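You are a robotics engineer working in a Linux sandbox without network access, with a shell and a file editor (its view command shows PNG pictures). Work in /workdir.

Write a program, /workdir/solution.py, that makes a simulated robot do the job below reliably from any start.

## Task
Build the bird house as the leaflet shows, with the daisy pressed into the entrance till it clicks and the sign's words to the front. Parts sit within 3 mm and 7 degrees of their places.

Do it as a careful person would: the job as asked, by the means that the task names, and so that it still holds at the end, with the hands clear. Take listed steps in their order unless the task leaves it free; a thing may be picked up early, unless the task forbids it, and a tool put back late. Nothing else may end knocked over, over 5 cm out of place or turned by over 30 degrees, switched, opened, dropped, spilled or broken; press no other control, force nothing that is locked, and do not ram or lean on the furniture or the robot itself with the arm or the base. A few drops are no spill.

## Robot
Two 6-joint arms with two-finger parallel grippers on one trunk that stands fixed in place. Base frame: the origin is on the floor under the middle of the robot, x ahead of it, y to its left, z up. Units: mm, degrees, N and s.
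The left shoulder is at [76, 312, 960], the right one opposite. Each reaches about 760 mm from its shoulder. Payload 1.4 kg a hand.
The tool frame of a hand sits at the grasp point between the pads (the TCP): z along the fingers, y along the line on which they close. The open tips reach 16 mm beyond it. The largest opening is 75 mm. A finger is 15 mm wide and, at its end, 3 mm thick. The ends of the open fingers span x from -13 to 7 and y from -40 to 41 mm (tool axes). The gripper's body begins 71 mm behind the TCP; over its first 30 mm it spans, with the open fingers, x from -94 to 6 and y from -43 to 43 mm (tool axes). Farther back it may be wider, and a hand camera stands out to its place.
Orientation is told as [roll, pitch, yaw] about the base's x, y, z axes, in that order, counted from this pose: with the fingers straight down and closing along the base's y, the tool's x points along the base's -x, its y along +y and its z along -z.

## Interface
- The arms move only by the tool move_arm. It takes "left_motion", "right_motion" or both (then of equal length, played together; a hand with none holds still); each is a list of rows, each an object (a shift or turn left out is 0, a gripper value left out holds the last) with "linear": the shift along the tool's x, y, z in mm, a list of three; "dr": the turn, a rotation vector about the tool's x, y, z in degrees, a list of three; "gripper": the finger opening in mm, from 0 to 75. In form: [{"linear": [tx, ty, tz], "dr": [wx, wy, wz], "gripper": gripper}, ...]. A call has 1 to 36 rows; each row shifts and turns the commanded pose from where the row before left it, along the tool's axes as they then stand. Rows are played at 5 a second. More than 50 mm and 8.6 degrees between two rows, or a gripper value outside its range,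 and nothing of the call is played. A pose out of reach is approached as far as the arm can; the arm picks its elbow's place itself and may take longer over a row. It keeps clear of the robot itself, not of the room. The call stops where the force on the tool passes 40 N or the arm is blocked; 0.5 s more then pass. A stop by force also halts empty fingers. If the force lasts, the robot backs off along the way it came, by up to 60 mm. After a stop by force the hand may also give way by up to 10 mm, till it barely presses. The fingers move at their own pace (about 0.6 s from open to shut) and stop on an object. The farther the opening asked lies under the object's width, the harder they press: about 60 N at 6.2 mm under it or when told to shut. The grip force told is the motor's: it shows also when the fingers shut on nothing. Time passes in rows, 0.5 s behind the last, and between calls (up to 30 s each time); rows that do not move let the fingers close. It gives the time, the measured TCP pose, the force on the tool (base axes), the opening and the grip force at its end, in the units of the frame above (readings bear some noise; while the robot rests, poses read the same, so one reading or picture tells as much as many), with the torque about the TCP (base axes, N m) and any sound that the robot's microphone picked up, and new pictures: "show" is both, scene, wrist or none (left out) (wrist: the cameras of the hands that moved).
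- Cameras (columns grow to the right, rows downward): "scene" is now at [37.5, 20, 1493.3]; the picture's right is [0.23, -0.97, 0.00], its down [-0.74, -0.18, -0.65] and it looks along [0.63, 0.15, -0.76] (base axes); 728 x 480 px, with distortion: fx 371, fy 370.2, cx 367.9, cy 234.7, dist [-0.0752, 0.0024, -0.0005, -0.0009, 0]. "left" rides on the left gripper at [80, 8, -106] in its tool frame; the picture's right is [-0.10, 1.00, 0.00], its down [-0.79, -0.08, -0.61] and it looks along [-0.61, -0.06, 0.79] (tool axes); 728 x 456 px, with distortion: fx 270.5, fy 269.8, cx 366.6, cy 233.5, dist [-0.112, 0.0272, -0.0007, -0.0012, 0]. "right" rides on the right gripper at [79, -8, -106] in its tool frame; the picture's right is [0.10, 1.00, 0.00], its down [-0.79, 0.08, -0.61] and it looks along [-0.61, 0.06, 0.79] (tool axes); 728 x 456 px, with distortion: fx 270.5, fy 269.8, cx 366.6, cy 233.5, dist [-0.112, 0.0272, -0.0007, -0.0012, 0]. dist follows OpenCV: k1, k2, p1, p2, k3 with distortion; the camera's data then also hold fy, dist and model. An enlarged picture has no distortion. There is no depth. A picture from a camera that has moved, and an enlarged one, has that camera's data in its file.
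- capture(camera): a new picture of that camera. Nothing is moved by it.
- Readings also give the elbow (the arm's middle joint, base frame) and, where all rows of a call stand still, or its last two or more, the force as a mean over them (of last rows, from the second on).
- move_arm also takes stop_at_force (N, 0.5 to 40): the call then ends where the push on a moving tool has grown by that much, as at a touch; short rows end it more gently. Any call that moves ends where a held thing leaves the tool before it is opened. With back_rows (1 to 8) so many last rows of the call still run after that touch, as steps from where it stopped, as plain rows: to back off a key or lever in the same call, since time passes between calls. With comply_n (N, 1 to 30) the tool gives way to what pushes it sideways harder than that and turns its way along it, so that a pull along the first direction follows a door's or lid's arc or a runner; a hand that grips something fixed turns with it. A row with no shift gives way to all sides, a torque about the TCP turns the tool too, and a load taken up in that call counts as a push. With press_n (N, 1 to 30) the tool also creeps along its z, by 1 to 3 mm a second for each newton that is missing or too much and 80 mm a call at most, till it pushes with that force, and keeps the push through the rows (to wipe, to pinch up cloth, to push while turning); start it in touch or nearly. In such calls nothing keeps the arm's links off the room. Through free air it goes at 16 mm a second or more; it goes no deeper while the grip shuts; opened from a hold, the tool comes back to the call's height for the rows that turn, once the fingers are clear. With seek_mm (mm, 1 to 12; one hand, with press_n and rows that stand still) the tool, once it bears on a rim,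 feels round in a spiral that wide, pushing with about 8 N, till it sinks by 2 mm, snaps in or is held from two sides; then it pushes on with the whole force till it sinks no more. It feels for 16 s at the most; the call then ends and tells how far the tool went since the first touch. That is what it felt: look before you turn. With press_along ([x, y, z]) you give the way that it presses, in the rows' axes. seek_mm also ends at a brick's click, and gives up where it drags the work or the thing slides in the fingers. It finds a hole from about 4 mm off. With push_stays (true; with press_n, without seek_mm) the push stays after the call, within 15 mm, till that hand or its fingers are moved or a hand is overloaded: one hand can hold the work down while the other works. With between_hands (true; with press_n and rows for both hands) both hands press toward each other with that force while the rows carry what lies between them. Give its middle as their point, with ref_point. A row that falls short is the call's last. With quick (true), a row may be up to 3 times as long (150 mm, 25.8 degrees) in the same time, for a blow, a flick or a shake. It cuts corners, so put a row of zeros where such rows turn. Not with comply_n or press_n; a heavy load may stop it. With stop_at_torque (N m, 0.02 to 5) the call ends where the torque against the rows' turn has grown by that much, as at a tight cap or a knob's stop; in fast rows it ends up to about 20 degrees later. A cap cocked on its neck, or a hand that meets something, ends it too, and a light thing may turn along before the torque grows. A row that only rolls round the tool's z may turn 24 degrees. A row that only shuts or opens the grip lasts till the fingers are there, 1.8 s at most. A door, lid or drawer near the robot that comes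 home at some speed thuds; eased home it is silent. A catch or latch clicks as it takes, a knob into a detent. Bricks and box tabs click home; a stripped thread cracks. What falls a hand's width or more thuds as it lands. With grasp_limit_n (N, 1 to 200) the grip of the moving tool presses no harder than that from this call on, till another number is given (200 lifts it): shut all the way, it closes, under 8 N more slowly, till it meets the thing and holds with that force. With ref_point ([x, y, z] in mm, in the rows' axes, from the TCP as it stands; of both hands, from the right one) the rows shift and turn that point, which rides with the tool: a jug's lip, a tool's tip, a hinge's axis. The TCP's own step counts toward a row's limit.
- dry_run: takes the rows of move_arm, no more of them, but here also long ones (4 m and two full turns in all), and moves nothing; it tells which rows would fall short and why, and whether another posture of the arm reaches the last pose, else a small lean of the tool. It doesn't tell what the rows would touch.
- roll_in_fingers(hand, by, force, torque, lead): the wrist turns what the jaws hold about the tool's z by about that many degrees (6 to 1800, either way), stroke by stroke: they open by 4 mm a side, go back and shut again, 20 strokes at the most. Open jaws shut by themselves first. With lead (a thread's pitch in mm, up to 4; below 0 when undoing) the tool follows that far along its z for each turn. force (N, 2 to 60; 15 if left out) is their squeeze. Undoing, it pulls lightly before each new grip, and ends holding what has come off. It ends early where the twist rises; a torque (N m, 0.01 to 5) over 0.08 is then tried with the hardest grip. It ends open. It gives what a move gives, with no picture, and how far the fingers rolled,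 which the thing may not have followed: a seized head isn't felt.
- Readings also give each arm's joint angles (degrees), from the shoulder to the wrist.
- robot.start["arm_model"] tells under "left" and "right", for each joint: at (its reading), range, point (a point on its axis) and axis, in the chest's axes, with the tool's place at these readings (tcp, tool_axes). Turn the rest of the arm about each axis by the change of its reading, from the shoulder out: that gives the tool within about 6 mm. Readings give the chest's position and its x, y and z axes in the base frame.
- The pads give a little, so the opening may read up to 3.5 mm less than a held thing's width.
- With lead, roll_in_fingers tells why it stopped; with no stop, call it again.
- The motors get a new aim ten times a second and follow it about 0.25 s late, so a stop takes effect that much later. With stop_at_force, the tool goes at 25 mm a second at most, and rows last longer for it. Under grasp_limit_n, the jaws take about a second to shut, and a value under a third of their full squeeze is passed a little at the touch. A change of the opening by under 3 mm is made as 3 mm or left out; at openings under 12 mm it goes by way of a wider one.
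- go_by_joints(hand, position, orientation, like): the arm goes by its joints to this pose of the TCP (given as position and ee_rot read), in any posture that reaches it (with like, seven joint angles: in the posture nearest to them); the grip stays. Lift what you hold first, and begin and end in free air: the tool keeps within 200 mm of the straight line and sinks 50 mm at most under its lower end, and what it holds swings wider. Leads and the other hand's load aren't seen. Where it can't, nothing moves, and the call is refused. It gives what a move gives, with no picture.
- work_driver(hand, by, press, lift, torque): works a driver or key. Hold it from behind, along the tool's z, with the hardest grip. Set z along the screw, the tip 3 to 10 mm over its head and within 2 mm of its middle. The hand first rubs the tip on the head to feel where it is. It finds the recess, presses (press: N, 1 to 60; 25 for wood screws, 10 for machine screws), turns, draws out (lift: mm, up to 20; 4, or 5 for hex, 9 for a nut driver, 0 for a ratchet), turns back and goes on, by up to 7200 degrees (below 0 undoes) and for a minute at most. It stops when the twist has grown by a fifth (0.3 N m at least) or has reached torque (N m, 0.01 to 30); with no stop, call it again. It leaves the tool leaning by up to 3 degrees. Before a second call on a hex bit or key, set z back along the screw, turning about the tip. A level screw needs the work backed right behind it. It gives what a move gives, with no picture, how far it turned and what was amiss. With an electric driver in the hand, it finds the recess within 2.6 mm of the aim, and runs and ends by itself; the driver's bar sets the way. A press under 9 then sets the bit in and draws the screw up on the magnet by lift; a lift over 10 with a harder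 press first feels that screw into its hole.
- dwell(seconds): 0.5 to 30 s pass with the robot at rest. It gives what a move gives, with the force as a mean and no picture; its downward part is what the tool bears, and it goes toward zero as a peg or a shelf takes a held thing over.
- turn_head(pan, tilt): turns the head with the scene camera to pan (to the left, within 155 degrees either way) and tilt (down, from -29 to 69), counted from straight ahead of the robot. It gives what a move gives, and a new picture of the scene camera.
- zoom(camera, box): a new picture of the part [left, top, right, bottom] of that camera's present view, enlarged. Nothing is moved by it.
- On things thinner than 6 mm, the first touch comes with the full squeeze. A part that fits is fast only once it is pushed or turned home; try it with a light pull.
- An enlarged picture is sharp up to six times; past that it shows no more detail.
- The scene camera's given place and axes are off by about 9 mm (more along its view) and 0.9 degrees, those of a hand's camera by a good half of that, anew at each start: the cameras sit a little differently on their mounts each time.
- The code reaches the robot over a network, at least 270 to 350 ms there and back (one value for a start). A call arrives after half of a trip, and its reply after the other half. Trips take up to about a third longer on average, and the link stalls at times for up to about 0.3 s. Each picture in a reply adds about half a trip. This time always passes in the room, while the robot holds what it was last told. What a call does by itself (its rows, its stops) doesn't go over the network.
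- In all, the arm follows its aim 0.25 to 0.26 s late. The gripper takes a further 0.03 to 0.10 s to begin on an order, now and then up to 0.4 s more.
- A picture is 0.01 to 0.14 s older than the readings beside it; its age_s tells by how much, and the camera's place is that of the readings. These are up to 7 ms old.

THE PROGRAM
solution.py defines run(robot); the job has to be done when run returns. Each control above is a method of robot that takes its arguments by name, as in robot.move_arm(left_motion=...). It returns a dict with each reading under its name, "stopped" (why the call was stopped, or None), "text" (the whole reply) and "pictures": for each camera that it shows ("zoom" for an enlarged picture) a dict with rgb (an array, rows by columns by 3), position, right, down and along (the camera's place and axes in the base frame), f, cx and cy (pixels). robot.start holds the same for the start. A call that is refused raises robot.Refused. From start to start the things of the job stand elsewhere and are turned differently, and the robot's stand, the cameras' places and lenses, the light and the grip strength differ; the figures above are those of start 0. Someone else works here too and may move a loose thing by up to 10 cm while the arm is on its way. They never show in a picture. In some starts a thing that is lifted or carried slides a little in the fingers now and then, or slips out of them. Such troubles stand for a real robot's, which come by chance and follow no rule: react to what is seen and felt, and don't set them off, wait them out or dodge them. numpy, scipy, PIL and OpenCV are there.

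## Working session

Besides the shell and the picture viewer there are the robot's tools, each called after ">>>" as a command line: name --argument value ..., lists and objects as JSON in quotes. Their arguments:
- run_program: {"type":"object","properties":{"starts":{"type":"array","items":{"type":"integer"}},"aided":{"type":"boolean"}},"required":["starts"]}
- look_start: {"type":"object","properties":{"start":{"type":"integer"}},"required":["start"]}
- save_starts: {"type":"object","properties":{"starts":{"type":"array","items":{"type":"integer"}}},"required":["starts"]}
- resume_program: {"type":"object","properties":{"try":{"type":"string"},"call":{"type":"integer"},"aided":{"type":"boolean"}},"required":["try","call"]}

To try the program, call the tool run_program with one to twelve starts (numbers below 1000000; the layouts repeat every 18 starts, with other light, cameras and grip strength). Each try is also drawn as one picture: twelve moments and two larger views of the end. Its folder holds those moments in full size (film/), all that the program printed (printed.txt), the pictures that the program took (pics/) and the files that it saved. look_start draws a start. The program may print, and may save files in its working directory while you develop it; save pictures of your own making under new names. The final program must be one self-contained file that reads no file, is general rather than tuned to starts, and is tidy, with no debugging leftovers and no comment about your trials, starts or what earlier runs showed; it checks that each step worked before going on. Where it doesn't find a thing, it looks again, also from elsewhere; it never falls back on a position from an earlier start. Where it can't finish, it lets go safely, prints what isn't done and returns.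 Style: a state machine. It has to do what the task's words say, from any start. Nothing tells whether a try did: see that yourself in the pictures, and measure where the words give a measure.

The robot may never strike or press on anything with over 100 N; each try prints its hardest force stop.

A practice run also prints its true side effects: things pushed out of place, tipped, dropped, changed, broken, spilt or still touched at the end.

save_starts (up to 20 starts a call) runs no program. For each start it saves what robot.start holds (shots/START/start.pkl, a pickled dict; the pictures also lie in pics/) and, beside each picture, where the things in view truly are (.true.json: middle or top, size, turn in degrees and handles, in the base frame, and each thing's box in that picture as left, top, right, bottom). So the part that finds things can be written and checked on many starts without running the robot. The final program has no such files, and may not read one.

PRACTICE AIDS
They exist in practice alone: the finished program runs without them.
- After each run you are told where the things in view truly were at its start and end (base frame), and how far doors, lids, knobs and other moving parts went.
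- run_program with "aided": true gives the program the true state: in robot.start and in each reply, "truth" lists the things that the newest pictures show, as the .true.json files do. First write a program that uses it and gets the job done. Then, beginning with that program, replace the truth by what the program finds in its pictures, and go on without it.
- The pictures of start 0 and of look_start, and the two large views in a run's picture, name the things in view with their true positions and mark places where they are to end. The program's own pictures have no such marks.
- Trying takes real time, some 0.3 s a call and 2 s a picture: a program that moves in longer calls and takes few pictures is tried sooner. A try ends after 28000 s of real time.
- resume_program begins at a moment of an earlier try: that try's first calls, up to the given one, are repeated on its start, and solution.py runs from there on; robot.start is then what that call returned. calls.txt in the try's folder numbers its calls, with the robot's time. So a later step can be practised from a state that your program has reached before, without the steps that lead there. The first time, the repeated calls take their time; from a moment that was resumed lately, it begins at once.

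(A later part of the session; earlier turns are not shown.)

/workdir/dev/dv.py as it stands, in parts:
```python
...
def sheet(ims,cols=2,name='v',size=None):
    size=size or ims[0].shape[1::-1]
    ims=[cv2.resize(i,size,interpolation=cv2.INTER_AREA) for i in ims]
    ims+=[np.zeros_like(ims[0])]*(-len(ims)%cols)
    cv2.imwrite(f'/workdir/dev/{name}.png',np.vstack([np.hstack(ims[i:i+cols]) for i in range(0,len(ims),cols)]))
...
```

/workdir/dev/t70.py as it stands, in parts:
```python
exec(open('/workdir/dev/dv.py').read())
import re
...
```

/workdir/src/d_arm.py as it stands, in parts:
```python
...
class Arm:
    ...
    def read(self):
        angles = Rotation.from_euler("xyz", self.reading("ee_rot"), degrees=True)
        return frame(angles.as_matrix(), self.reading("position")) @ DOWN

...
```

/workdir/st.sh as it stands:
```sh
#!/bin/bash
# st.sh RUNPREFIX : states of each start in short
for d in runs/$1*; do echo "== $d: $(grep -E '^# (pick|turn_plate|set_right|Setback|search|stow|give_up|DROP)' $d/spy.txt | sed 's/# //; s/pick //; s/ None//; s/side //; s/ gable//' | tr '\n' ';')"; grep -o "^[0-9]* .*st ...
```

>>> run_program --starts '[166,167,168,169,170,171,172,173,174,175,176,177]'

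```text
start 166: the program ran to its end; ended at 1435 s after 750 calls; force stops 0; side effects: none; picture: runs/040_start166/film.png
truly, at the start (base frame, mm): lawn plate middle [410.0, 16.0, 758.0], turned -88.0 degrees; corner post middle [288.0, 426.0, 812.0], turned -93.0 degrees; corner post middle [285.0, 356.0, 812.0], turned -93.0 degrees; corner post middle [282.0, 287.0, 812.0], turned -93.0 degrees; corner post middle [278.0, 217.0, 812.0], turned -93.0 degrees; side wall middle [376.0, 382.0, 806.0], turned -93.0 degrees; side wall middle [370.0, 252.0, 806.0], turned -93.0 degrees; plain gable middle [486.0, 377.0, 833.0], turned -93.0 degrees; entrance gable middle [480.0, 247.0, 833.0], turned -93.0 degrees; pitched roof middle [486.0, -233.0, 802.0], turned -91.0 degrees; picket fence middle [297.0, -188.0, 782.0], turned -91.0 degrees; picket fence middle [295.0, -288.0, 782.0], turned -91.0 degrees; garden sign middle [373.0, -370.0, 800.0], turned -91.0 degrees; wooden bird middle [538.0, -393.0, 778.0], turned -162.0 degrees; daisy ring middle [354.0, -225.0, 768.0], turned -152.0 degrees; roof board middle [405.0, -276.0, 759.0], turned -91.0 degrees
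truly, at the end (base frame, mm): lawn plate middle [434.0, 27.0, 758.0], turned -92.0 degrees; corner post middle [412.0, -14.0, 811.0], turned 175.0 degrees; corner post middle [500.0, 66.0, 811.0], turned 177.0 degrees; corner post middle [496.0, -18.0, 811.0], turned -3.0 degrees; corner post middle [415.0, 70.0, 811.0], turned 0.0 degrees; side wall middle [458.0, 68.0, 816.0], turned 178.0 degrees; side wall middle [454.0, -16.0, 816.0], turned 178.0 degrees; plain gable middle [498.0, 24.0, 843.0], turned -92.0 degrees; entrance gable middle [414.0, 28.0, 843.0], turned -92.0 degrees; pitched roof middle [456.0, 26.0, 900.0], turned -93.0 degrees; picket fence middle [363.0, -30.0, 780.0], turned -92.0 degrees; picket fence middle [369.0, 90.0, 780.0], turned 88.0 degrees; garden sign middle [391.0, 102.0, 798.0], turned -93.0 degrees; wooden bird middle [456.0, 28.0, 957.0], turned -93.0 degrees; daisy ring middle [409.0, 29.0, 850.0], turned 88.0 degrees; art brush middle [240.0, -590.0, 755.0], turned -90.0 degrees
truly, parts that move: thirty second key slides from 0 (shut) to 2 (open) mm: -0 at the start, -0 to -0 on the way, -0 at the end
Setback: the side wall has slipped from the fingers.
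   at call 249
Setback: the plate or board is not where it was.
   at call 387
Setback: the bird has slipped from the fingers.
   at call 699
The bird house is built.
cpu 159.221028092 calls 750 t 1432.8

start 167: the program ran to its end; ended at 1678 s after 865 calls; force stops 0; side effects: none; picture: runs/040_start167/film.png
truly, at the start (base frame, mm): lawn plate middle [438.0, 105.0, 758.0], turned -94.0 degrees; corner post middle [337.0, 483.0, 812.0], turned -88.0 degrees; corner post middle [339.0, 413.0, 812.0], turned -88.0 degrees; corner post middle [341.0, 343.0, 812.0], turned -88.0 degrees; corner post middle [343.0, 273.0, 812.0], turned -88.0 degrees; side wall middle [428.0, 446.0, 806.0], turned -88.0 degrees; side wall middle [432.0, 316.0, 806.0], turned -88.0 degrees; plain gable middle [538.0, 449.0, 833.0], turned -88.0 degrees; entrance gable middle [542.0, 319.0, 833.0], turned -88.0 degrees; pitched roof middle [516.0, -145.0, 802.0], turned -90.0 degrees; picket fence middle [326.0, -105.0, 782.0], turned -90.0 degrees; picket fence middle [326.0, -205.0, 782.0], turned -90.0 degrees; garden sign middle [406.0, -285.0, 800.0], turned -90.0 degrees; wooden bird middle [521.0, -288.0, 779.0], turned -90.0 degrees; daisy ring middle [412.0, -183.0, 768.0], turned -94.0 degrees; roof board middle [436.0, -190.0, 759.0], turned -90.0 degrees
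truly, at the end (base frame, mm): lawn plate middle [419.0, 68.0, 758.0], turned -90.0 degrees; corner post middle [484.0, 110.0, 811.0], turned 179.0 degrees; corner post middle [399.0, 26.0, 811.0], turned 177.0 degrees; corner post middle [483.0, 26.0, 811.0], turned -91.0 degrees; corner post middle [400.0, 110.0, 811.0], turned -88.0 degrees; side wall middle [442.0, 110.0, 816.0], turned 179.0 degrees; side wall middle [442.0, 26.0, 816.0], turned 180.0 degrees; plain gable middle [483.0, 68.0, 843.0], turned -90.0 degrees; entrance gable middle [400.0, 68.0, 843.0], turned -91.0 degrees; pitched roof middle [520.0, -135.0, 802.0], turned -89.0 degrees; picket fence middle [328.0, -62.0, 764.0], turned -88.0 degrees; picket fence middle [352.0, 129.0, 780.0], turned -91.0 degrees; garden sign middle [374.0, 141.0, 798.0], turned -91.0 degrees; wooden bird middle [521.0, -288.0, 779.0], turned -90.0 degrees; daisy ring middle [395.0, 68.0, 850.0], turned 89.0 degrees; art brush middle [290.0, -490.0, 755.0], turned -90.0 degrees
truly, parts that move: thirty second key slides from 0 (shut) to 2 (open) mm: -0 at the start, -0 to -0 on the way, -0 at the end
Setback: the post has slipped from the fingers.
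   at call 163
Setback: the post has slid in the fingers.
   at call 225
Setback: the fence has slipped from the fingers.
   at call 693
Setback: the fingers are stopped short of the fence.
   at call 711
Setback: the fence cannot be brought to its place.
   at call 853
Setback: the fence cannot be brought to its place.
   at call 856
Setback: the fence cannot be brought to its place.
   at call 859
Setback: the fence cannot be brought to its place.
   at call 862
Setback: the fence cannot be brought to its place.
   at call 865
Not done: fence, roof, bird, setting the post straight.
cpu 260.197010199 calls 865 t 1676.1

start 168: the program ran to its end; ended at 672 s after 341 calls; force stops 0; side effects: none; picture: runs/040_start168/film.png
truly, at the start (base frame, mm): lawn plate middle [396.0, -26.0, 758.0], turned 15.0 degrees; corner post middle [233.0, 387.0, 812.0], turned -86.0 degrees; corner post middle [238.0, 317.0, 812.0], turned -86.0 degrees; corner post middle [243.0, 247.0, 812.0], turned -86.0 degrees; corner post middle [248.0, 177.0, 812.0], turned -86.0 degrees; side wall middle [326.0, 353.0, 806.0], turned -86.0 degrees; side wall middle [335.0, 223.0, 806.0], turned -86.0 degrees; plain gable middle [436.0, 361.0, 833.0], turned -86.0 degrees; entrance gable middle [445.0, 231.0, 833.0], turned -86.0 degrees; pitched roof middle [442.0, -221.0, 799.0], turned -4.0 degrees; picket fence middle [235.0, -210.0, 782.0], turned -90.0 degrees; picket fence middle [235.0, -310.0, 782.0], turned -90.0 degrees; garden sign middle [315.0, -390.0, 800.0], turned -90.0 degrees; wooden bird middle [430.0, -394.0, 779.0], turned -90.0 degrees; daisy ring middle [199.0, -391.0, 768.0], turned 156.0 degrees; roof board middle [345.0, -295.0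, 759.0], turned -90.0 degrees
truly, at the end (base frame, mm): lawn plate middle [435.0, 26.0, 758.0], turned -91.0 degrees; corner post middle [415.0, -16.0, 811.0], turned 179.0 degrees; corner post middle [499.0, 67.0, 811.0], turned 179.0 degrees; corner post middle [499.0, -17.0, 811.0], turned 179.0 degrees; corner post middle [415.0, 68.0, 811.0], turned -179.0 degrees; side wall middle [416.0, 388.0, 790.0], turned -25.0 degrees; side wall middle [456.0, -17.0, 816.0], turned 179.0 degrees; plain gable middle [437.0, 360.0, 833.0], turned -86.0 degrees; entrance gable middle [445.0, 231.0, 833.0], turned -86.0 degrees; pitched roof middle [442.0, -221.0, 799.0], turned -4.0 degrees; picket fence middle [235.0, -210.0, 782.0], turned -90.0 degrees; picket fence middle [235.0, -310.0, 782.0], turned -90.0 degrees; garden sign middle [315.0, -390.0, 800.0], turned -90.0 degrees; wooden bird middle [430.0, -394.0, 779.0], turned -90.0 degrees; daisy ring middle [199.0, -391.0, 768.0], turned 156.0 degrees; art brush middle [190.0, -590.0, 755.0], turned -90.0 degrees
truly, parts that move: thirty second key slides from 0 (shut) to 2 (open) mm: -0 at the start, -0 to -0 on the way, -0 at the end
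Setback: the side wall has slipped from the fingers.
   at call 287
Setback: the side wall is not where it was.
   at call 316
Setback: the side wall cannot be brought to its place.
   at call 326
Setback: the side wall cannot be brought to its place.
   at call 329
Setback: the side wall cannot be brought to its place.
   at call 332
Setback: the side wall cannot be brought to its place.
   at call 335
Setback: the side wall cannot be brought to its place.
   at call 338
Setback: the side wall cannot be brought to its place.
   at call 341
Not done: side wall, plain gable, entrance gable, daisy, sign, fence, fence, roof, bird.
cpu 132.215842147 calls 341 t 670.9

start 169: the program ran to its end; ended at 589 s after 274 calls; force stops 0; side effects: none; picture: runs/040_start169/film.png
truly, at the start (base frame, mm): lawn plate middle [478.0, -51.0, 758.0], turned -11.0 degrees; corner post middle [381.0, 350.0, 812.0], turned -89.0 degrees; corner post middle [382.0, 280.0, 812.0], turned -89.0 degrees; corner post middle [383.0, 210.0, 812.0], turned -89.0 degrees; corner post middle [384.0, 140.0, 812.0], turned -89.0 degrees; side wall middle [472.0, 311.0, 806.0], turned -89.0 degrees; side wall middle [473.0, 181.0, 806.0], turned -89.0 degrees; plain gable middle [582.0, 312.0, 833.0], turned -89.0 degrees; entrance gable middle [583.0, 182.0, 833.0], turned -89.0 degrees; pitched roof middle [575.0, -300.0, 802.0], turned -90.0 degrees; picket fence middle [385.0, -260.0, 782.0], turned -90.0 degrees; picket fence middle [385.0, -360.0, 782.0], turned -90.0 degrees; garden sign middle [465.0, -440.0, 800.0], turned -90.0 degrees; daisy ring middle [350.0, -466.0, 768.0], turned -155.0 degrees; roof board middle [495.0, -345.0, 759.0], turned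 -90.0 degrees; wall board middle [492.0, 246.0, 763.0], turned -89.0 degrees
truly, at the end (base frame, mm): lawn plate middle [434.0, -22.0, 758.0], turned -89.0 degrees; corner post middle [496.0, 21.0, 811.0], turned -89.0 degrees; corner post middle [499.0, -63.0, 811.0], turned -88.0 degrees; corner post middle [412.0, 19.0, 811.0], turned -179.0 degrees; side wall middle [471.0, 311.0, 806.0], turned -89.0 degrees; side wall middle [473.0, 181.0, 806.0], turned -89.0 degrees; plain gable middle [581.0, 312.0, 833.0], turned -89.0 degrees; entrance gable middle [583.0, 182.0, 833.0], turned -89.0 degrees; pitched roof middle [575.0, -300.0, 802.0], turned -90.0 degrees; picket fence middle [385.0, -260.0, 782.0], turned -90.0 degrees; picket fence middle [385.0, -360.0, 782.0], turned -90.0 degrees; garden sign middle [465.0, -440.0, 800.0], turned -90.0 degrees; wooden bird middle [650.0, -454.0, 772.0], turned 34.0 degrees; daisy ring middle [350.0, -466.0, 768.0], turned -155.0 degrees; art brush middle [340.0, -640.0, 755.0], turned -90.0 degrees; gel swatch tile middle [440.0, -550.0, 751.0], turned -90.0 degrees
Setback: the post has slipped from the fingers.
   at call 175
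Setback: the post cannot be brought to its place.
   at call 256
Setback: the post cannot be brought to its place.
   at call 259
Setback: the post cannot be brought to its place.
   at call 262
Setback: the post cannot be brought to its place.
   at call 265
Setback: the post cannot be brought to its place.
   at call 268
Setback: the post cannot be brought to its place.
   at call 271
Setback: the post cannot be brought to its place.
   at call 274
Not done: post, side wall, side wall, plain gable, entrance gable, daisy, sign, fence, fence, roof, bird.
cpu 137.226531047 calls 274 t 587.6

start 170: the program ran to its end; ended at 722 s after 373 calls; force stops 0; side effects: none; picture: runs/040_start170/film.png
truly, at the start (base frame, mm): lawn plate middle [533.0, 44.0, 758.0], turned 106.0 degrees; corner post middle [436.0, 457.0, 812.0], turned -86.0 degrees; corner post middle [440.0, 387.0, 812.0], turned -86.0 degrees; corner post middle [445.0, 317.0, 812.0], turned -86.0 degrees; corner post middle [449.0, 247.0, 812.0], turned -86.0 degrees; side wall middle [528.0, 423.0, 806.0], turned -86.0 degrees; side wall middle [536.0, 293.0, 806.0], turned -86.0 degrees; plain gable middle [638.0, 429.0, 833.0], turned -86.0 degrees; entrance gable middle [646.0, 300.0, 833.0], turned -86.0 degrees; pitched roof middle [625.0, -200.0, 802.0], turned -90.0 degrees; picket fence middle [435.0, -160.0, 782.0], turned -90.0 degrees; picket fence middle [435.0, -260.0, 782.0], turned -90.0 degrees; garden sign middle [515.0, -340.0, 800.0], turned -90.0 degrees; wooden bird middle [702.0, -363.0, 772.0], turned -160.0 degrees; daisy ring middle [505.0, -170.0, 768.0], turned -90.0 degrees; art brush middle [390.0, -540.0, 755.0], turned -90.0 degrees
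truly, at the end (base frame, mm): lawn plate middle [467.0, 41.0, 758.0], turned -89.0 degrees; corner post middle [447.0, 83.0, 811.0], turned -88.0 degrees; corner post middle [531.0, 85.0, 811.0], turned -89.0 degrees; corner post middle [533.0, 1.0, 811.0], turned -179.0 degrees; corner post middle [448.0, -1.0, 811.0], turned 91.0 degrees; side wall middle [491.0, 0.0, 816.0], turned -178.0 degrees; side wall middle [550.0, 230.0, 768.0], turned -90.0 degrees; plain gable middle [637.0, 429.0, 833.0], turned -86.0 degrees; entrance gable middle [645.0, 300.0, 833.0], turned -86.0 degrees; pitched roof middle [625.0, -200.0, 802.0], turned -90.0 degrees; picket fence middle [435.0, -160.0, 782.0], turned -90.0 degrees; picket fence middle [435.0, -260.0, 782.0], turned -90.0 degrees; garden sign middle [515.0, -340.0, 800.0], turned -90.0 degrees; wooden bird middle [702.0, -363.0, 772.0], turned -160.0 degrees; daisy ring middle [505.0, -170.0, 768.0], turned -90.0 degrees; art brush middle [390.0, -540.0, 755.0], turned -90.0 degrees
Setback: the side wall has slipped from the fingers.
   at call 272
Setback: the side wall cannot be brought to its place.
   at call 355
Setback: the side wall cannot be brought to its place.
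   at call 358
Setback: the side wall cannot be brought to its place.
   at call 361
Setback: the side wall cannot be brought to its place.
   at call 364
Setback: the side wall cannot be brought to its place.
   at call 367
Setback: the side wall cannot be brought to its place.
   at call 370
Setback: the side wall cannot be brought to its place.
   at call 373
Not done: side wall, plain gable, entrance gable, daisy, sign, fence, fence, roof, bird.
cpu 139.2183716 calls 373 t 719.8

start 171: the program ran to its end; ended at 2295 s after 1136 calls; force stops 0; side effects: house roof on the floor; picture: runs/040_start171/film.png
truly, at the start (base frame, mm): lawn plate middle [477.0, -12.0, 758.0], turned 6.0 degrees; corner post middle [381.0, 370.0, 812.0], turned -84.0 degrees; corner post middle [388.0, 300.0, 812.0], turned -84.0 degrees; corner post middle [395.0, 230.0, 812.0], turned -84.0 degrees; corner post middle [402.0, 161.0, 812.0], turned -84.0 degrees; side wall middle [475.0, 339.0, 806.0], turned -84.0 degrees; side wall middle [488.0, 209.0, 806.0], turned -84.0 degrees; plain gable middle [584.0, 350.0, 833.0], turned -84.0 degrees; entrance gable middle [597.0, 220.0, 833.0], turned -84.0 degrees; pitched roof middle [559.0, -237.0, 802.0], turned -88.0 degrees; picket fence middle [368.0, -202.0, 782.0], turned -88.0 degrees; picket fence middle [370.0, -302.0, 782.0], turned -88.0 degrees; garden sign middle [452.0, -380.0, 800.0], turned -88.0 degrees; wooden bird middle [605.0, -391.0, 778.0], turned -162.0 degrees; daisy ring middle [426.0, -289.0, 768.0], turned -77.0 degrees; roof board middle [480.0, -284.0, 759.0], turned -88.0 degrees
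truly, at the end (base frame, mm): lawn plate middle [431.0, 25.0, 758.0], turned -89.0 degrees; corner post middle [412.0, -17.0, 811.0], turned -89.0 degrees; corner post middle [495.0, 68.0, 811.0], turned -88.0 degrees; corner post middle [496.0, -17.0, 811.0], turned -91.0 degrees; corner post middle [411.0, 67.0, 811.0], turned 93.0 degrees; side wall middle [453.0, 67.0, 816.0], turned 180.0 degrees; side wall middle [454.0, -17.0, 816.0], turned -179.0 degrees; plain gable middle [496.0, 26.0, 843.0], turned -89.0 degrees; entrance gable middle [412.0, 24.0, 843.0], turned -89.0 degrees; pitched roof middle [193.0, -465.0, 46.0], turned -104.0 degrees; picket fence middle [363.0, 84.0, 780.0], turned -89.0 degrees; picket fence middle [364.0, -36.0, 780.0], turned -89.0 degrees; garden sign middle [385.0, 97.0, 798.0], turned -89.0 degrees; wooden bird middle [605.0, -391.0, 778.0], turned -162.0 degrees; daisy ring middle [406.0, 24.0, 850.0], turned -68.0 degrees; art brush middle [340.0, -590.0, 755.0], turned -90.0 degrees
Setback: the left arm was stopped on its way.
   at call 178
Setback: the post has slid in the fingers.
   at call 186
Setback: the sign has slipped from the fingers.
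   at call 581
Setback: the sign is not where it was.
   at call 657
Not done: roof, bird.
cpu 415.277556461 calls 1136 t 2295.0

start 172: the program ran to its end; ended at 854 s after 451 calls; force stops 0; side effects: none; picture: runs/040_start172/film.png
truly, at the start (base frame, mm): lawn plate middle [501.0, 76.0, 758.0], turned -93.0 degrees; corner post middle [386.0, 466.0, 812.0], turned -95.0 degrees; corner post middle [380.0, 396.0, 812.0], turned -95.0 degrees; corner post middle [375.0, 327.0, 812.0], turned -95.0 degrees; corner post middle [369.0, 257.0, 812.0], turned -95.0 degrees; side wall middle [473.0, 419.0, 806.0], turned -95.0 degrees; side wall middle [462.0, 289.0, 806.0], turned -95.0 degrees; plain gable middle [582.0, 410.0, 833.0], turned -95.0 degrees; entrance gable middle [572.0, 281.0, 833.0], turned -95.0 degrees; pitched roof middle [584.0, -189.0, 802.0], turned -88.0 degrees; picket fence middle [393.0, -155.0, 782.0], turned -88.0 degrees; picket fence middle [396.0, -255.0, 782.0], turned -88.0 degrees; garden sign middle [478.0, -332.0, 800.0], turned -88.0 degrees; wooden bird middle [624.0, -337.0, 778.0], turned -149.0 degrees; daisy ring middle [473.0, -212.0, 768.0], turned -177.0 degrees; art brush middle [340.0, -540.0, 755.0], turned -90.0 degrees
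truly, at the end (base frame, mm): lawn plate middle [429.0, 32.0, 758.0], turned -92.0 degrees; corner post middle [408.0, -9.0, 811.0], turned -91.0 degrees; corner post middle [495.0, 72.0, 811.0], turned -92.0 degrees; corner post middle [492.0, -12.0, 811.0], turned -92.0 degrees; corner post middle [411.0, 75.0, 811.0], turned -91.0 degrees; side wall middle [452.0, 74.0, 816.0], turned 178.0 degrees; side wall middle [450.0, -10.0, 816.0], turned 178.0 degrees; plain gable middle [493.0, 31.0, 843.0], turned -92.0 degrees; entrance gable middle [493.0, 291.0, 770.0], turned 178.0 degrees; pitched roof middle [584.0, -189.0, 802.0], turned -88.0 degrees; picket fence middle [393.0, -155.0, 782.0], turned -88.0 degrees; picket fence middle [396.0, -255.0, 782.0], turned -88.0 degrees; garden sign middle [478.0, -332.0, 800.0], turned -88.0 degrees; wooden bird middle [624.0, -337.0, 778.0], turned -149.0 degrees; daisy ring middle [473.0, -212.0, 768.0], turned -177.0 degrees; art brush middle [340.0, -540.0, 755.0], turned -90.0 degrees
Setback: the post has slid in the fingers.
   at call 173
Setback: the entrance gable has slipped from the fingers.
   at call 420
Setback: the entrance gable cannot be brought to its place.
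   at call 433
Setback: the entrance gable cannot be brought to its place.
   at call 436
Setback: the entrance gable cannot be brought to its place.
   at call 439
Setback: the entrance gable cannot be brought to its place.
   at call 442
Setback: the entrance gable cannot be brought to its place.
   at call 445
Setback: the entrance gable cannot be brought to its place.
   at call 448
Setback: the entrance gable cannot be brought to its place.
   at call 451
Not done: entrance gable, daisy, sign, fence, fence, roof, bird.
cpu 139.952451664 calls 451 t 852.5

start 173: the program ran to its end; ended at 1220 s after 657 calls; force stops 0; side effects: house post on the floor; picture: runs/040_start173/film.png
truly, at the start (base frame, mm): lawn plate middle [550.0, -13.0, 758.0], turned 92.0 degrees; corner post middle [415.0, 366.0, 812.0], turned -84.0 degrees; corner post middle [423.0, 296.0, 812.0], turned -84.0 degrees; corner post middle [431.0, 227.0, 812.0], turned -84.0 degrees; corner post middle [439.0, 157.0, 812.0], turned -84.0 degrees; side wall middle [509.0, 336.0, 806.0], turned -84.0 degrees; side wall middle [524.0, 207.0, 806.0], turned -84.0 degrees; plain gable middle [619.0, 348.0, 833.0], turned -84.0 degrees; entrance gable middle [633.0, 219.0, 833.0], turned -84.0 degrees; pitched roof middle [613.0, -246.0, 802.0], turned -91.0 degrees; picket fence middle [424.0, -203.0, 782.0], turned -91.0 degrees; picket fence middle [422.0, -303.0, 782.0], turned -91.0 degrees; garden sign middle [501.0, -384.0, 800.0], turned -91.0 degrees; wooden bird middle [656.0, -378.0, 778.0], turned 24.0 degrees; daisy ring middle [501.0, -268.0, 768.0], turned -120.0 degrees; art brush middle [390.0, -590.0, 755.0], turned -90.0 degrees
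truly, at the end (base frame, mm): lawn plate middle [451.0, 18.0, 768.0], turned -92.0 degrees; corner post middle [415.0, 369.0, 812.0], turned -84.0 degrees; corner post middle [433.0, 55.0, 825.0], turned -92.0 degrees; corner post middle [140.0, -756.0, 10.0], turned -110.0 degrees; corner post middle [538.0, 120.0, 760.0], turned -96.0 degrees; side wall middle [509.0, 339.0, 806.0], turned -84.0 degrees; side wall middle [476.0, 246.0, 768.0], turned -174.0 degrees; plain gable middle [618.0, 351.0, 833.0], turned -84.0 degrees; entrance gable middle [632.0, 221.0, 833.0], turned -84.0 degrees; pitched roof middle [613.0, -246.0, 802.0], turned -91.0 degrees; picket fence middle [424.0, -203.0, 782.0], turned -91.0 degrees; picket fence middle [422.0, -303.0, 782.0], turned -91.0 degrees; garden sign middle [501.0, -384.0, 800.0], turned -91.0 degrees; wooden bird middle [656.0, -378.0, 778.0], turned 24.0 degrees; daisy ring middle [501.0, -268.0, 768.0], turned -120.0 degrees; art brush middle [390.0, -590.0, 755.0], turned -90.0 degrees
Setback: the post has slipped from the fingers.
   at call 69
Setback: the post does not go in.
   at call 308
Setback: the left arm was stopped on its way.
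   at call 310
Setback: the post is not where it was.
   at call 364
Setback: the post is not where it was.
   at call 378
Setback: the post is not where it was.
   at call 392
Setback: the post does not go in.
   at call 525
Setback: the post does not go in.
   at call 645
Not done: post, post, post, side wall, side wall, plain gable, entrance gable, daisy, sign, fence, fence, roof, bird, setting the post straight.
cpu 176.790416465 calls 657 t 1219.9

start 174: the program ran to its end; ended at 1831 s after 823 calls; force stops 0; side effects: none; picture: runs/040_start174/film.png
truly, at the start (base frame, mm): lawn plate middle [350.0, 42.0, 758.0], turned -82.0 degrees; corner post middle [223.0, 446.0, 812.0], turned -88.0 degrees; corner post middle [226.0, 376.0, 812.0], turned -88.0 degrees; corner post middle [228.0, 306.0, 812.0], turned -88.0 degrees; corner post middle [231.0, 236.0, 812.0], turned -88.0 degrees; side wall middle [315.0, 409.0, 806.0], turned -88.0 degrees; side wall middle [319.0, 279.0, 806.0], turned -88.0 degrees; plain gable middle [425.0, 413.0, 833.0], turned -88.0 degrees; entrance gable middle [429.0, 283.0, 833.0], turned -88.0 degrees; pitched roof middle [418.0, -203.0, 802.0], turned -89.0 degrees; picket fence middle [227.0, -168.0, 782.0], turned -89.0 degrees; picket fence middle [230.0, -268.0, 782.0], turned -89.0 degrees; garden sign middle [312.0, -346.0, 800.0], turned -89.0 degrees; wooden bird middle [468.0, -333.0, 778.0], turned -167.0 degrees; daisy ring middle [260.0, -373.0, 768.0], turned -1.0 degrees; roof board middle [339.0, -250.0, 759.0], turned -89.0 degrees
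truly, at the end (base frame, mm): lawn plate middle [418.0, 24.0, 758.0], turned -86.0 degrees; corner post middle [401.0, -19.0, 811.0], turned -177.0 degrees; corner post middle [479.0, 70.0, 811.0], turned -176.0 degrees; corner post middle [485.0, -14.0, 811.0], turned -178.0 degrees; corner post middle [395.0, 64.0, 811.0], turned -86.0 degrees; side wall middle [438.0, 67.0, 816.0], turned -177.0 degrees; side wall middle [443.0, -16.0, 816.0], turned -176.0 degrees; plain gable middle [482.0, 29.0, 843.0], turned -86.0 degrees; entrance gable middle [398.0, 23.0, 843.0], turned -87.0 degrees; pitched roof middle [418.0, -203.0, 802.0], turned -89.0 degrees; picket fence middle [365.0, 38.0, 768.0], turned -86.0 degrees; picket fence middle [344.0, 80.0, 783.0], turned -87.0 degrees; garden sign middle [367.0, 93.0, 798.0], turned -86.0 degrees; wooden bird middle [468.0, -333.0, 778.0], turned -167.0 degrees; daisy ring middle [393.0, 23.0, 850.0], turned 93.0 degrees; art brush middle [190.0, -540.0, 755.0], turned -90.0 degrees
truly, parts that move: thirty second key slides from 0 (shut) to 2 (open) mm: -0 at the start, -0 to -0 on the way, -0 at the end
Setback: the left arm was stopped on its way.
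   at call 185
Setback: the post has slid in the fingers.
   at call 194
Setback: the fence has slipped from the fingers.
   at call 616
Setback: the fence is not to be seen in its place.
   at call 713
Setback: the fence is not where it was.
   at call 736
Setback: the fence is not where it was.
   at call 750
Setback: the fence is not where it was.
   at call 764
Setback: the fence is not where it was.
   at call 778
Setback: the fence is not where it was.
   at call 792
Setback: the fence is not where it was.
   at call 807
Setback: the fence is not where it was.
   at call 821
Not done: fence, fence, roof, bird.
cpu 373.564490176 calls 823 t 1830.4

start 175: the program ran to its end; ended at 1138 s after 556 calls; force stops 0; side effects: none; picture: runs/040_start175/film.png
truly, at the start (base frame, mm): lawn plate middle [456.0, -74.0, 758.0], turned -168.0 degrees; corner post middle [279.0, 340.0, 812.0], turned -91.0 degrees; corner post middle [278.0, 270.0, 812.0], turned -91.0 degrees; corner post middle [277.0, 200.0, 812.0], turned -91.0 degrees; corner post middle [276.0, 130.0, 812.0], turned -91.0 degrees; side wall middle [368.0, 299.0, 806.0], turned -91.0 degrees; side wall middle [366.0, 169.0, 806.0], turned -91.0 degrees; plain gable middle [478.0, 297.0, 833.0], turned -91.0 degrees; entrance gable middle [476.0, 167.0, 833.0], turned -91.0 degrees; pitched roof middle [465.0, -292.0, 802.0], turned -91.0 degrees; picket fence middle [276.0, -250.0, 782.0], turned -91.0 degrees; picket fence middle [275.0, -350.0, 782.0], turned -91.0 degrees; garden sign middle [354.0, -431.0, 800.0], turned -91.0 degrees; wooden bird middle [572.0, -418.0, 757.0], turned 91.0 degrees; daisy ring middle [351.0, -286.0, 768.0], turned -29.0 degrees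; roof board middle [385.0, -336.0, 759.0], turned -91.0 degrees
truly, at the end (base frame, mm): lawn plate middle [425.0, 8.0, 758.0], turned -90.0 degrees; corner post middle [404.0, 50.0, 811.0], turned 180.0 degrees; corner post middle [488.0, 50.0, 811.0], turned 0.0 degrees; corner post middle [488.0, -34.0, 811.0], turned -90.0 degrees; corner post middle [404.0, -34.0, 811.0], turned -1.0 degrees; side wall middle [446.0, -34.0, 816.0], turned 179.0 degrees; side wall middle [446.0, 50.0, 816.0], turned 1.0 degrees; plain gable middle [488.0, 9.0, 843.0], turned -90.0 degrees; entrance gable middle [474.0, 303.0, 758.0], turned 11.0 degrees; pitched roof middle [465.0, -292.0, 802.0], turned -91.0 degrees; picket fence middle [276.0, -250.0, 782.0], turned -91.0 degrees; picket fence middle [275.0, -350.0, 782.0], turned -91.0 degrees; garden sign middle [354.0, -431.0, 800.0], turned -91.0 degrees; wooden bird middle [572.0, -418.0, 757.0], turned 91.0 degrees; daisy ring middle [351.0, -286.0, 768.0], turned -29.0 degrees; art brush middle [240.0, -640.0, 755.0], turned -90.0 degrees
Setback: the side wall has slipped from the fingers.
   at call 244
Setback: the fingers missed the side wall.
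   at call 317
Setback: the fingers missed the side wall.
   at call 368
Setback: the side wall sticks on its way in.
   at call 424
Setback: the entrance gable cannot be brought to its place.
   at call 538
Setback: the entrance gable cannot be brought to its place.
   at call 541
Setback: the entrance gable cannot be brought to its place.
   at call 544
Setback: the entrance gable cannot be brought to its place.
   at call 547
Setback: the entrance gable cannot be brought to its place.
   at call 550
Setback: the entrance gable cannot be brought to its place.
   at call 553
Setback: the entrance gable cannot be brought to its place.
   at call 556
Not done: entrance gable, daisy, sign, fence, fence, roof, bird.
cpu 272.879085193 calls 556 t 1136.7

start 176: the program ran to its end; ended at 1628 s after 798 calls; force stops 0; side effects: none; picture: runs/040_start176/film.png
truly, at the start (base frame, mm): lawn plate middle [472.0, 0.0, 758.0], turned -171.0 degrees; corner post middle [380.0, 410.0, 812.0], turned -91.0 degrees; corner post middle [379.0, 340.0, 812.0], turned -91.0 degrees; corner post middle [379.0, 270.0, 812.0], turned -91.0 degrees; corner post middle [378.0, 200.0, 812.0], turned -91.0 degrees; side wall middle [469.0, 369.0, 806.0], turned -91.0 degrees; side wall middle [468.0, 239.0, 806.0], turned -91.0 degrees; plain gable middle [579.0, 368.0, 833.0], turned -91.0 degrees; entrance gable middle [578.0, 238.0, 833.0], turned -91.0 degrees; pitched roof middle [575.0, -250.0, 802.0], turned -90.0 degrees; picket fence middle [385.0, -210.0, 782.0], turned -90.0 degrees; picket fence middle [385.0, -310.0, 782.0], turned -90.0 degrees; garden sign middle [465.0, -390.0, 800.0], turned -90.0 degrees; wooden bird middle [644.0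, -379.0, 778.0], turned -170.0 degrees; daisy ring middle [380.0, -409.0, 768.0], turned 0.0 degrees; art brush middle [340.0, -590.0, 755.0], turned -90.0 degrees
truly, at the end (base frame, mm): lawn plate middle [424.0, 26.0, 758.0], turned -89.0 degrees; corner post middle [404.0, 67.0, 811.0], turned -89.0 degrees; corner post middle [405.0, -17.0, 811.0], turned -91.0 degrees; entrance gable middle [405.0, 25.0, 843.0], turned -89.0 degrees; pitched roof middle [446.0, 26.0, 900.0], turned -88.0 degrees; picket fence middle [358.0, -36.0, 780.0], turned 92.0 degrees; picket fence middle [355.0, 85.0, 780.0], turned -88.0 degrees; garden sign middle [377.0, 98.0, 798.0], turned -90.0 degrees; wooden bird middle [446.0, 28.0, 957.0], turned -89.0 degrees; daisy ring middle [400.0, 25.0, 850.0], turned 91.0 degrees; art brush middle [340.0, -590.0, 755.0], turned -90.0 degrees; gel swatch tile middle [440.0, -500.0, 751.0], turned -90.0 degrees; gel swatch tile middle [440.0, -590.0, 751.0], turned -90.0 degrees; gel pot lid middle [450.0, -730.0, 783.0], turned -90.0 degrees; gel pot middle [450.0, -730.0, 768.0], turned -90.0 degrees; blue t-shirt middle [421.0, 793.0, 782.0], its own corners (two of the hem, then the upper outer ends) [[426.0, 714.0, 751.0], [417.0, 786.0, 751.0], [519.0, 842.0, 751.0], [344.0, 738.0, 751.0]], the middle of its top edge [443.0, 877.0, 755.0], 21% lying open
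truly, parts that move: thirty second key slides from 0 (shut) to 2 (open) mm: -0 at the start, -0 to -0 on the way, -0 at the end; sixty second key slides from 0 (shut) to 2 (open) mm: -0 at the start, -0 to -0 on the way, -0 at the end
Setback: the post has slipped from the fingers.
   at call 204
Setback: the fence has slipped from the fingers.
   at call 555
Setback: the bird has slid in the fingers.
   at call 764
The bird house is built.
cpu 263.114204244 calls 798 t 1625.6

start 177: the program ran to its end; ended at 770 s after 354 calls; force stops 0; side effects: none; picture: runs/040_start177/film.png
truly, at the start (base frame, mm): lawn plate middle [369.0, 77.0, 758.0], turned 71.0 degrees; corner post middle [285.0, 460.0, 812.0], turned -90.0 degrees; corner post middle [285.0, 390.0, 812.0], turned -90.0 degrees; corner post middle [285.0, 320.0, 812.0], turned -90.0 degrees; corner post middle [285.0, 250.0, 812.0], turned -90.0 degrees; side wall middle [375.0, 420.0, 806.0], turned -90.0 degrees; side wall middle [375.0, 290.0, 806.0], turned -90.0 degrees; plain gable middle [485.0, 420.0, 833.0], turned -90.0 degrees; entrance gable middle [485.0, 290.0, 833.0], turned -90.0 degrees; pitched roof middle [494.0, -174.0, 802.0], turned -89.0 degrees; picket fence middle [304.0, -137.0, 782.0], turned -89.0 degrees; picket fence middle [306.0, -237.0, 782.0], turned -89.0 degrees; garden sign middle [387.0, -316.0, 800.0], turned -89.0 degrees; wooden bird middle [506.0, -348.0, 778.0], turned -14.0 degrees; daisy ring middle [371.0, -95.0, 768.0], turned -90.0 degrees; roof board middle [415.0, -220.0, 759.0], turned -89.0 degrees
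truly, at the end (base frame, mm): lawn plate middle [436.0, 48.0, 758.0], turned -89.0 degrees; corner post middle [415.0, 90.0, 811.0], turned -179.0 degrees; corner post middle [499.0, 91.0, 811.0], turned -179.0 degrees; corner post middle [500.0, 7.0, 811.0], turned -179.0 degrees; corner post middle [416.0, 6.0, 811.0], turned 180.0 degrees; side wall middle [458.0, 6.0, 816.0], turned -179.0 degrees; side wall middle [433.0, 268.0, 769.0], turned -90.0 degrees; plain gable middle [485.0, 420.0, 833.0], turned -90.0 degrees; entrance gable middle [489.0, 290.0, 833.0], turned -90.0 degrees; pitched roof middle [494.0, -174.0, 802.0], turned -89.0 degrees; picket fence middle [304.0, -137.0, 782.0], turned -89.0 degrees; picket fence middle [306.0, -237.0, 782.0], turned -89.0 degrees; garden sign middle [387.0, -316.0, 800.0], turned -89.0 degrees; wooden bird middle [506.0, -348.0, 778.0], turned -14.0 degrees; daisy ring middle [371.0, -95.0, 768.0], turned -90.0 degrees; art brush middle [240.0, -540.0, 755.0], turned -90.0 degrees
truly, parts that move: thirty second key slides from 0 (shut) to 2 (open) mm: -0 at the start, -0 to -0 on the way, -0 at the end
Setback: the side wall has slipped from the fingers.
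   at call 276
Setback: the side wall cannot be brought to its place.
   at call 333
Setback: the side wall cannot be brought to its place.
   at call 336
Setback: the side wall cannot be brought to its place.
   at call 339
Setback: the side wall cannot be brought to its place.
   at call 342
Setback: the side wall cannot be brought to its place.
   at call 345
Setback: the side wall cannot be brought to its place.
   at call 348
Setback: the side wall cannot be brought to its place.
   at call 351
Setback: the side wall cannot be brought to its place.
   at call 354
Not done: side wall, plain gable, entrance gable, daisy, sign, fence, fence, roof, bird.
cpu 179.064365918 calls 354 t 768.3
```

```bash
cd /workdir; for d in runs/0*; do [ -f $d/printed.txt ] || continue; inj=$(grep -c "_carry_drop" $d/solution.py); s=$(grep -h "slipped\|has slid" $d/printed.txt | sed 's/Setback: //' | tr '\n' ' '); [ -n "$s" ] && [ $inj = 0 ] && echo "$d $s"; done; ls -d runs/0* | wc -l; grep -h DROP runs/040_*/spy.txt
```

```text
runs/024_start2 the fence has slid in the fingers. the bird has slid in the fingers. 
runs/024_start3 the sign has slid in the fingers. 
runs/029_start11 the post has slid in the fingers. the post has slid in the fingers. 
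runs/029_start12 the roof has slid in the fingers. 
runs/029_start25 the daisy has slid in the fingers. the post has slid in the fingers. 
runs/032_start121 the roof has slid in the fingers. 
runs/034_start117 the roof has slipped from the fingers. 
runs/036_start133 the entrance gable has slid in the fingers. 
runs/039_start160 the entrance gable has slid in the fingers. 
147
# DROP side wall 2 at [367. 248. 797.]
# DROP bird 3 at [ 571. -346.  823.]
# DROP post 5 at [358. 383. 835.]
# DROP fence 3 at [339. -68. 817.]
# DROP side wall 9 at [364. 308. 867.]
# DROP post 3 at [368. 278. 823.]
# DROP side wall 4 at [529. 256. 821.]
# DROP post 1 at [388. 299. 805.]
# DROP sign 9 at [ 461. -260.  827.]
# DROP entrance gable 9 at [502. 163. 864.]
# DROP post 2 at [462. 137. 799.]
# DROP post 1 at [219. 397. 805.]
# DROP fence 9 at [355.  57. 838.]
# DROP side wall 6 at [332. 170. 824.]
# DROP post 6 at [408. 359. 803.]
# DROP fence 2 at [ 391. -165.  808.]
# DROP side wall 2 at [392. 289. 798.]
```

```bash
cd /workdir && for s in 167 168 169 170 172 175 177; do ./st.sh 040_start$s | head -1 | cut -c1-330; done; python - <<'P'
exec(open('/workdir/dev/dv.py').read())
ims=[]
for s in (167,168,169,170,172,175,177,174):
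    fs=sorted(glob.glob(f'/workdir/runs/040_start{s}/pics/*scene.png'),key=lambda p:int(p.split('/')[-1].split('_')[0]))
    im=cv2.imread(fs[-1])[215:455,110:500];cv2.putText(im,str(s),(5,20),0,.7,(0,0,255),2);ims.append(cv2.resize(im,None,fx=1.3,fy=1.3,interpolation=cv2.INTER_CUBIC))
sheet(ims,3)
P
```

```text
== runs/040_start167: post 3 L20/20;turn_plate post;post 0 L20/30;post 1 L20/20;DROP post 5 at [358. 383. 835.];Setback: the post has slipped from the fingers.;post 1 L20/30;post L20/-70;Setback: the post has slid in the fingers.;post 2 L20/30;wall 4 L71/40;wall 5 L71/45;plain 6 L71/40;entrance 7 L71/30;daisy 8 R30/-20;sign 9 R4
== runs/040_start168: post 3 L20/20;turn_plate post;post 0 R20/40;post 1 L20/20;post 2 L20/30;wall 4 L71/30;wall 5 L71/25;DROP wall 9 at [364. 308. 867.];Setback: the wall has slipped from the fingers.;wall L71/-50;Setback: the wall is not where it was.;Setback: the wall cannot be brought to its place.;Setback: the wall cannot b
== runs/040_start169: post 3 L20/30;turn_plate post;post 0 L20/40;post 1 L20/30;DROP post 3 at [368. 278. 823.];Setback: the post has slipped from the fingers.;post 1 L20/20;search post;Setback: the post cannot be brought to its place.;Setback: the post cannot be brought to its place.;Setback: the post cannot be brought to its p
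== runs/040_start170: post 2 L20/30;turn_plate post;turn_plate post;post 0 L20/40;post 1 L20/30;post 3 L20/30;wall 4 L71/40;DROP wall 4 at [529. 256. 821.];Setback: the wall has slipped from the fingers.;wall 4 L71/45;search wall;Setback: the wall cannot be brought to its place.;Setback: the wall cannot be brought to its place.;
== runs/040_start172: post 3 L20/30;turn_plate post;post 0 L20/30;post 1 L20/20;Setback: the post has slid in the fingers.;post 2 L20/30;wall 4 L71/40;wall 5 L71/40;plain 6 L71/40;entrance 7 L71/30;DROP entrance 9 at [502. 163. 864.];Setback: the entrance has slipped from the fingers.;Setback: the entrance cannot be brought to i
== runs/040_start175: post 2 L20/20;turn_plate post;post 0 R20/30;post 1 L20/30;post 3 L20/20;wall 4 L71/45;DROP wall 6 at [332. 170. 824.];Setback: the wall has slipped from the fingers.;wall 4 L71/50;wall L71/50;Setback: the fingers missed the wall.;wall 5 L71/-40;Setback: the fingers missed the wall.;wall 5 L71/60;Setback: th
== runs/040_start177: post 2 L20/20;turn_plate post;turn_plate post;post 0 L20/20;post 1 L20/30;post 3 L20/30;wall 4 L71/40;DROP wall 2 at [392. 289. 798.];Setback: the wall has slipped from the fingers.;wall 4 L71/35;Setback: the wall cannot be brought to its place.;Setback: the wall cannot be brought to its place.;Setback: the
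```

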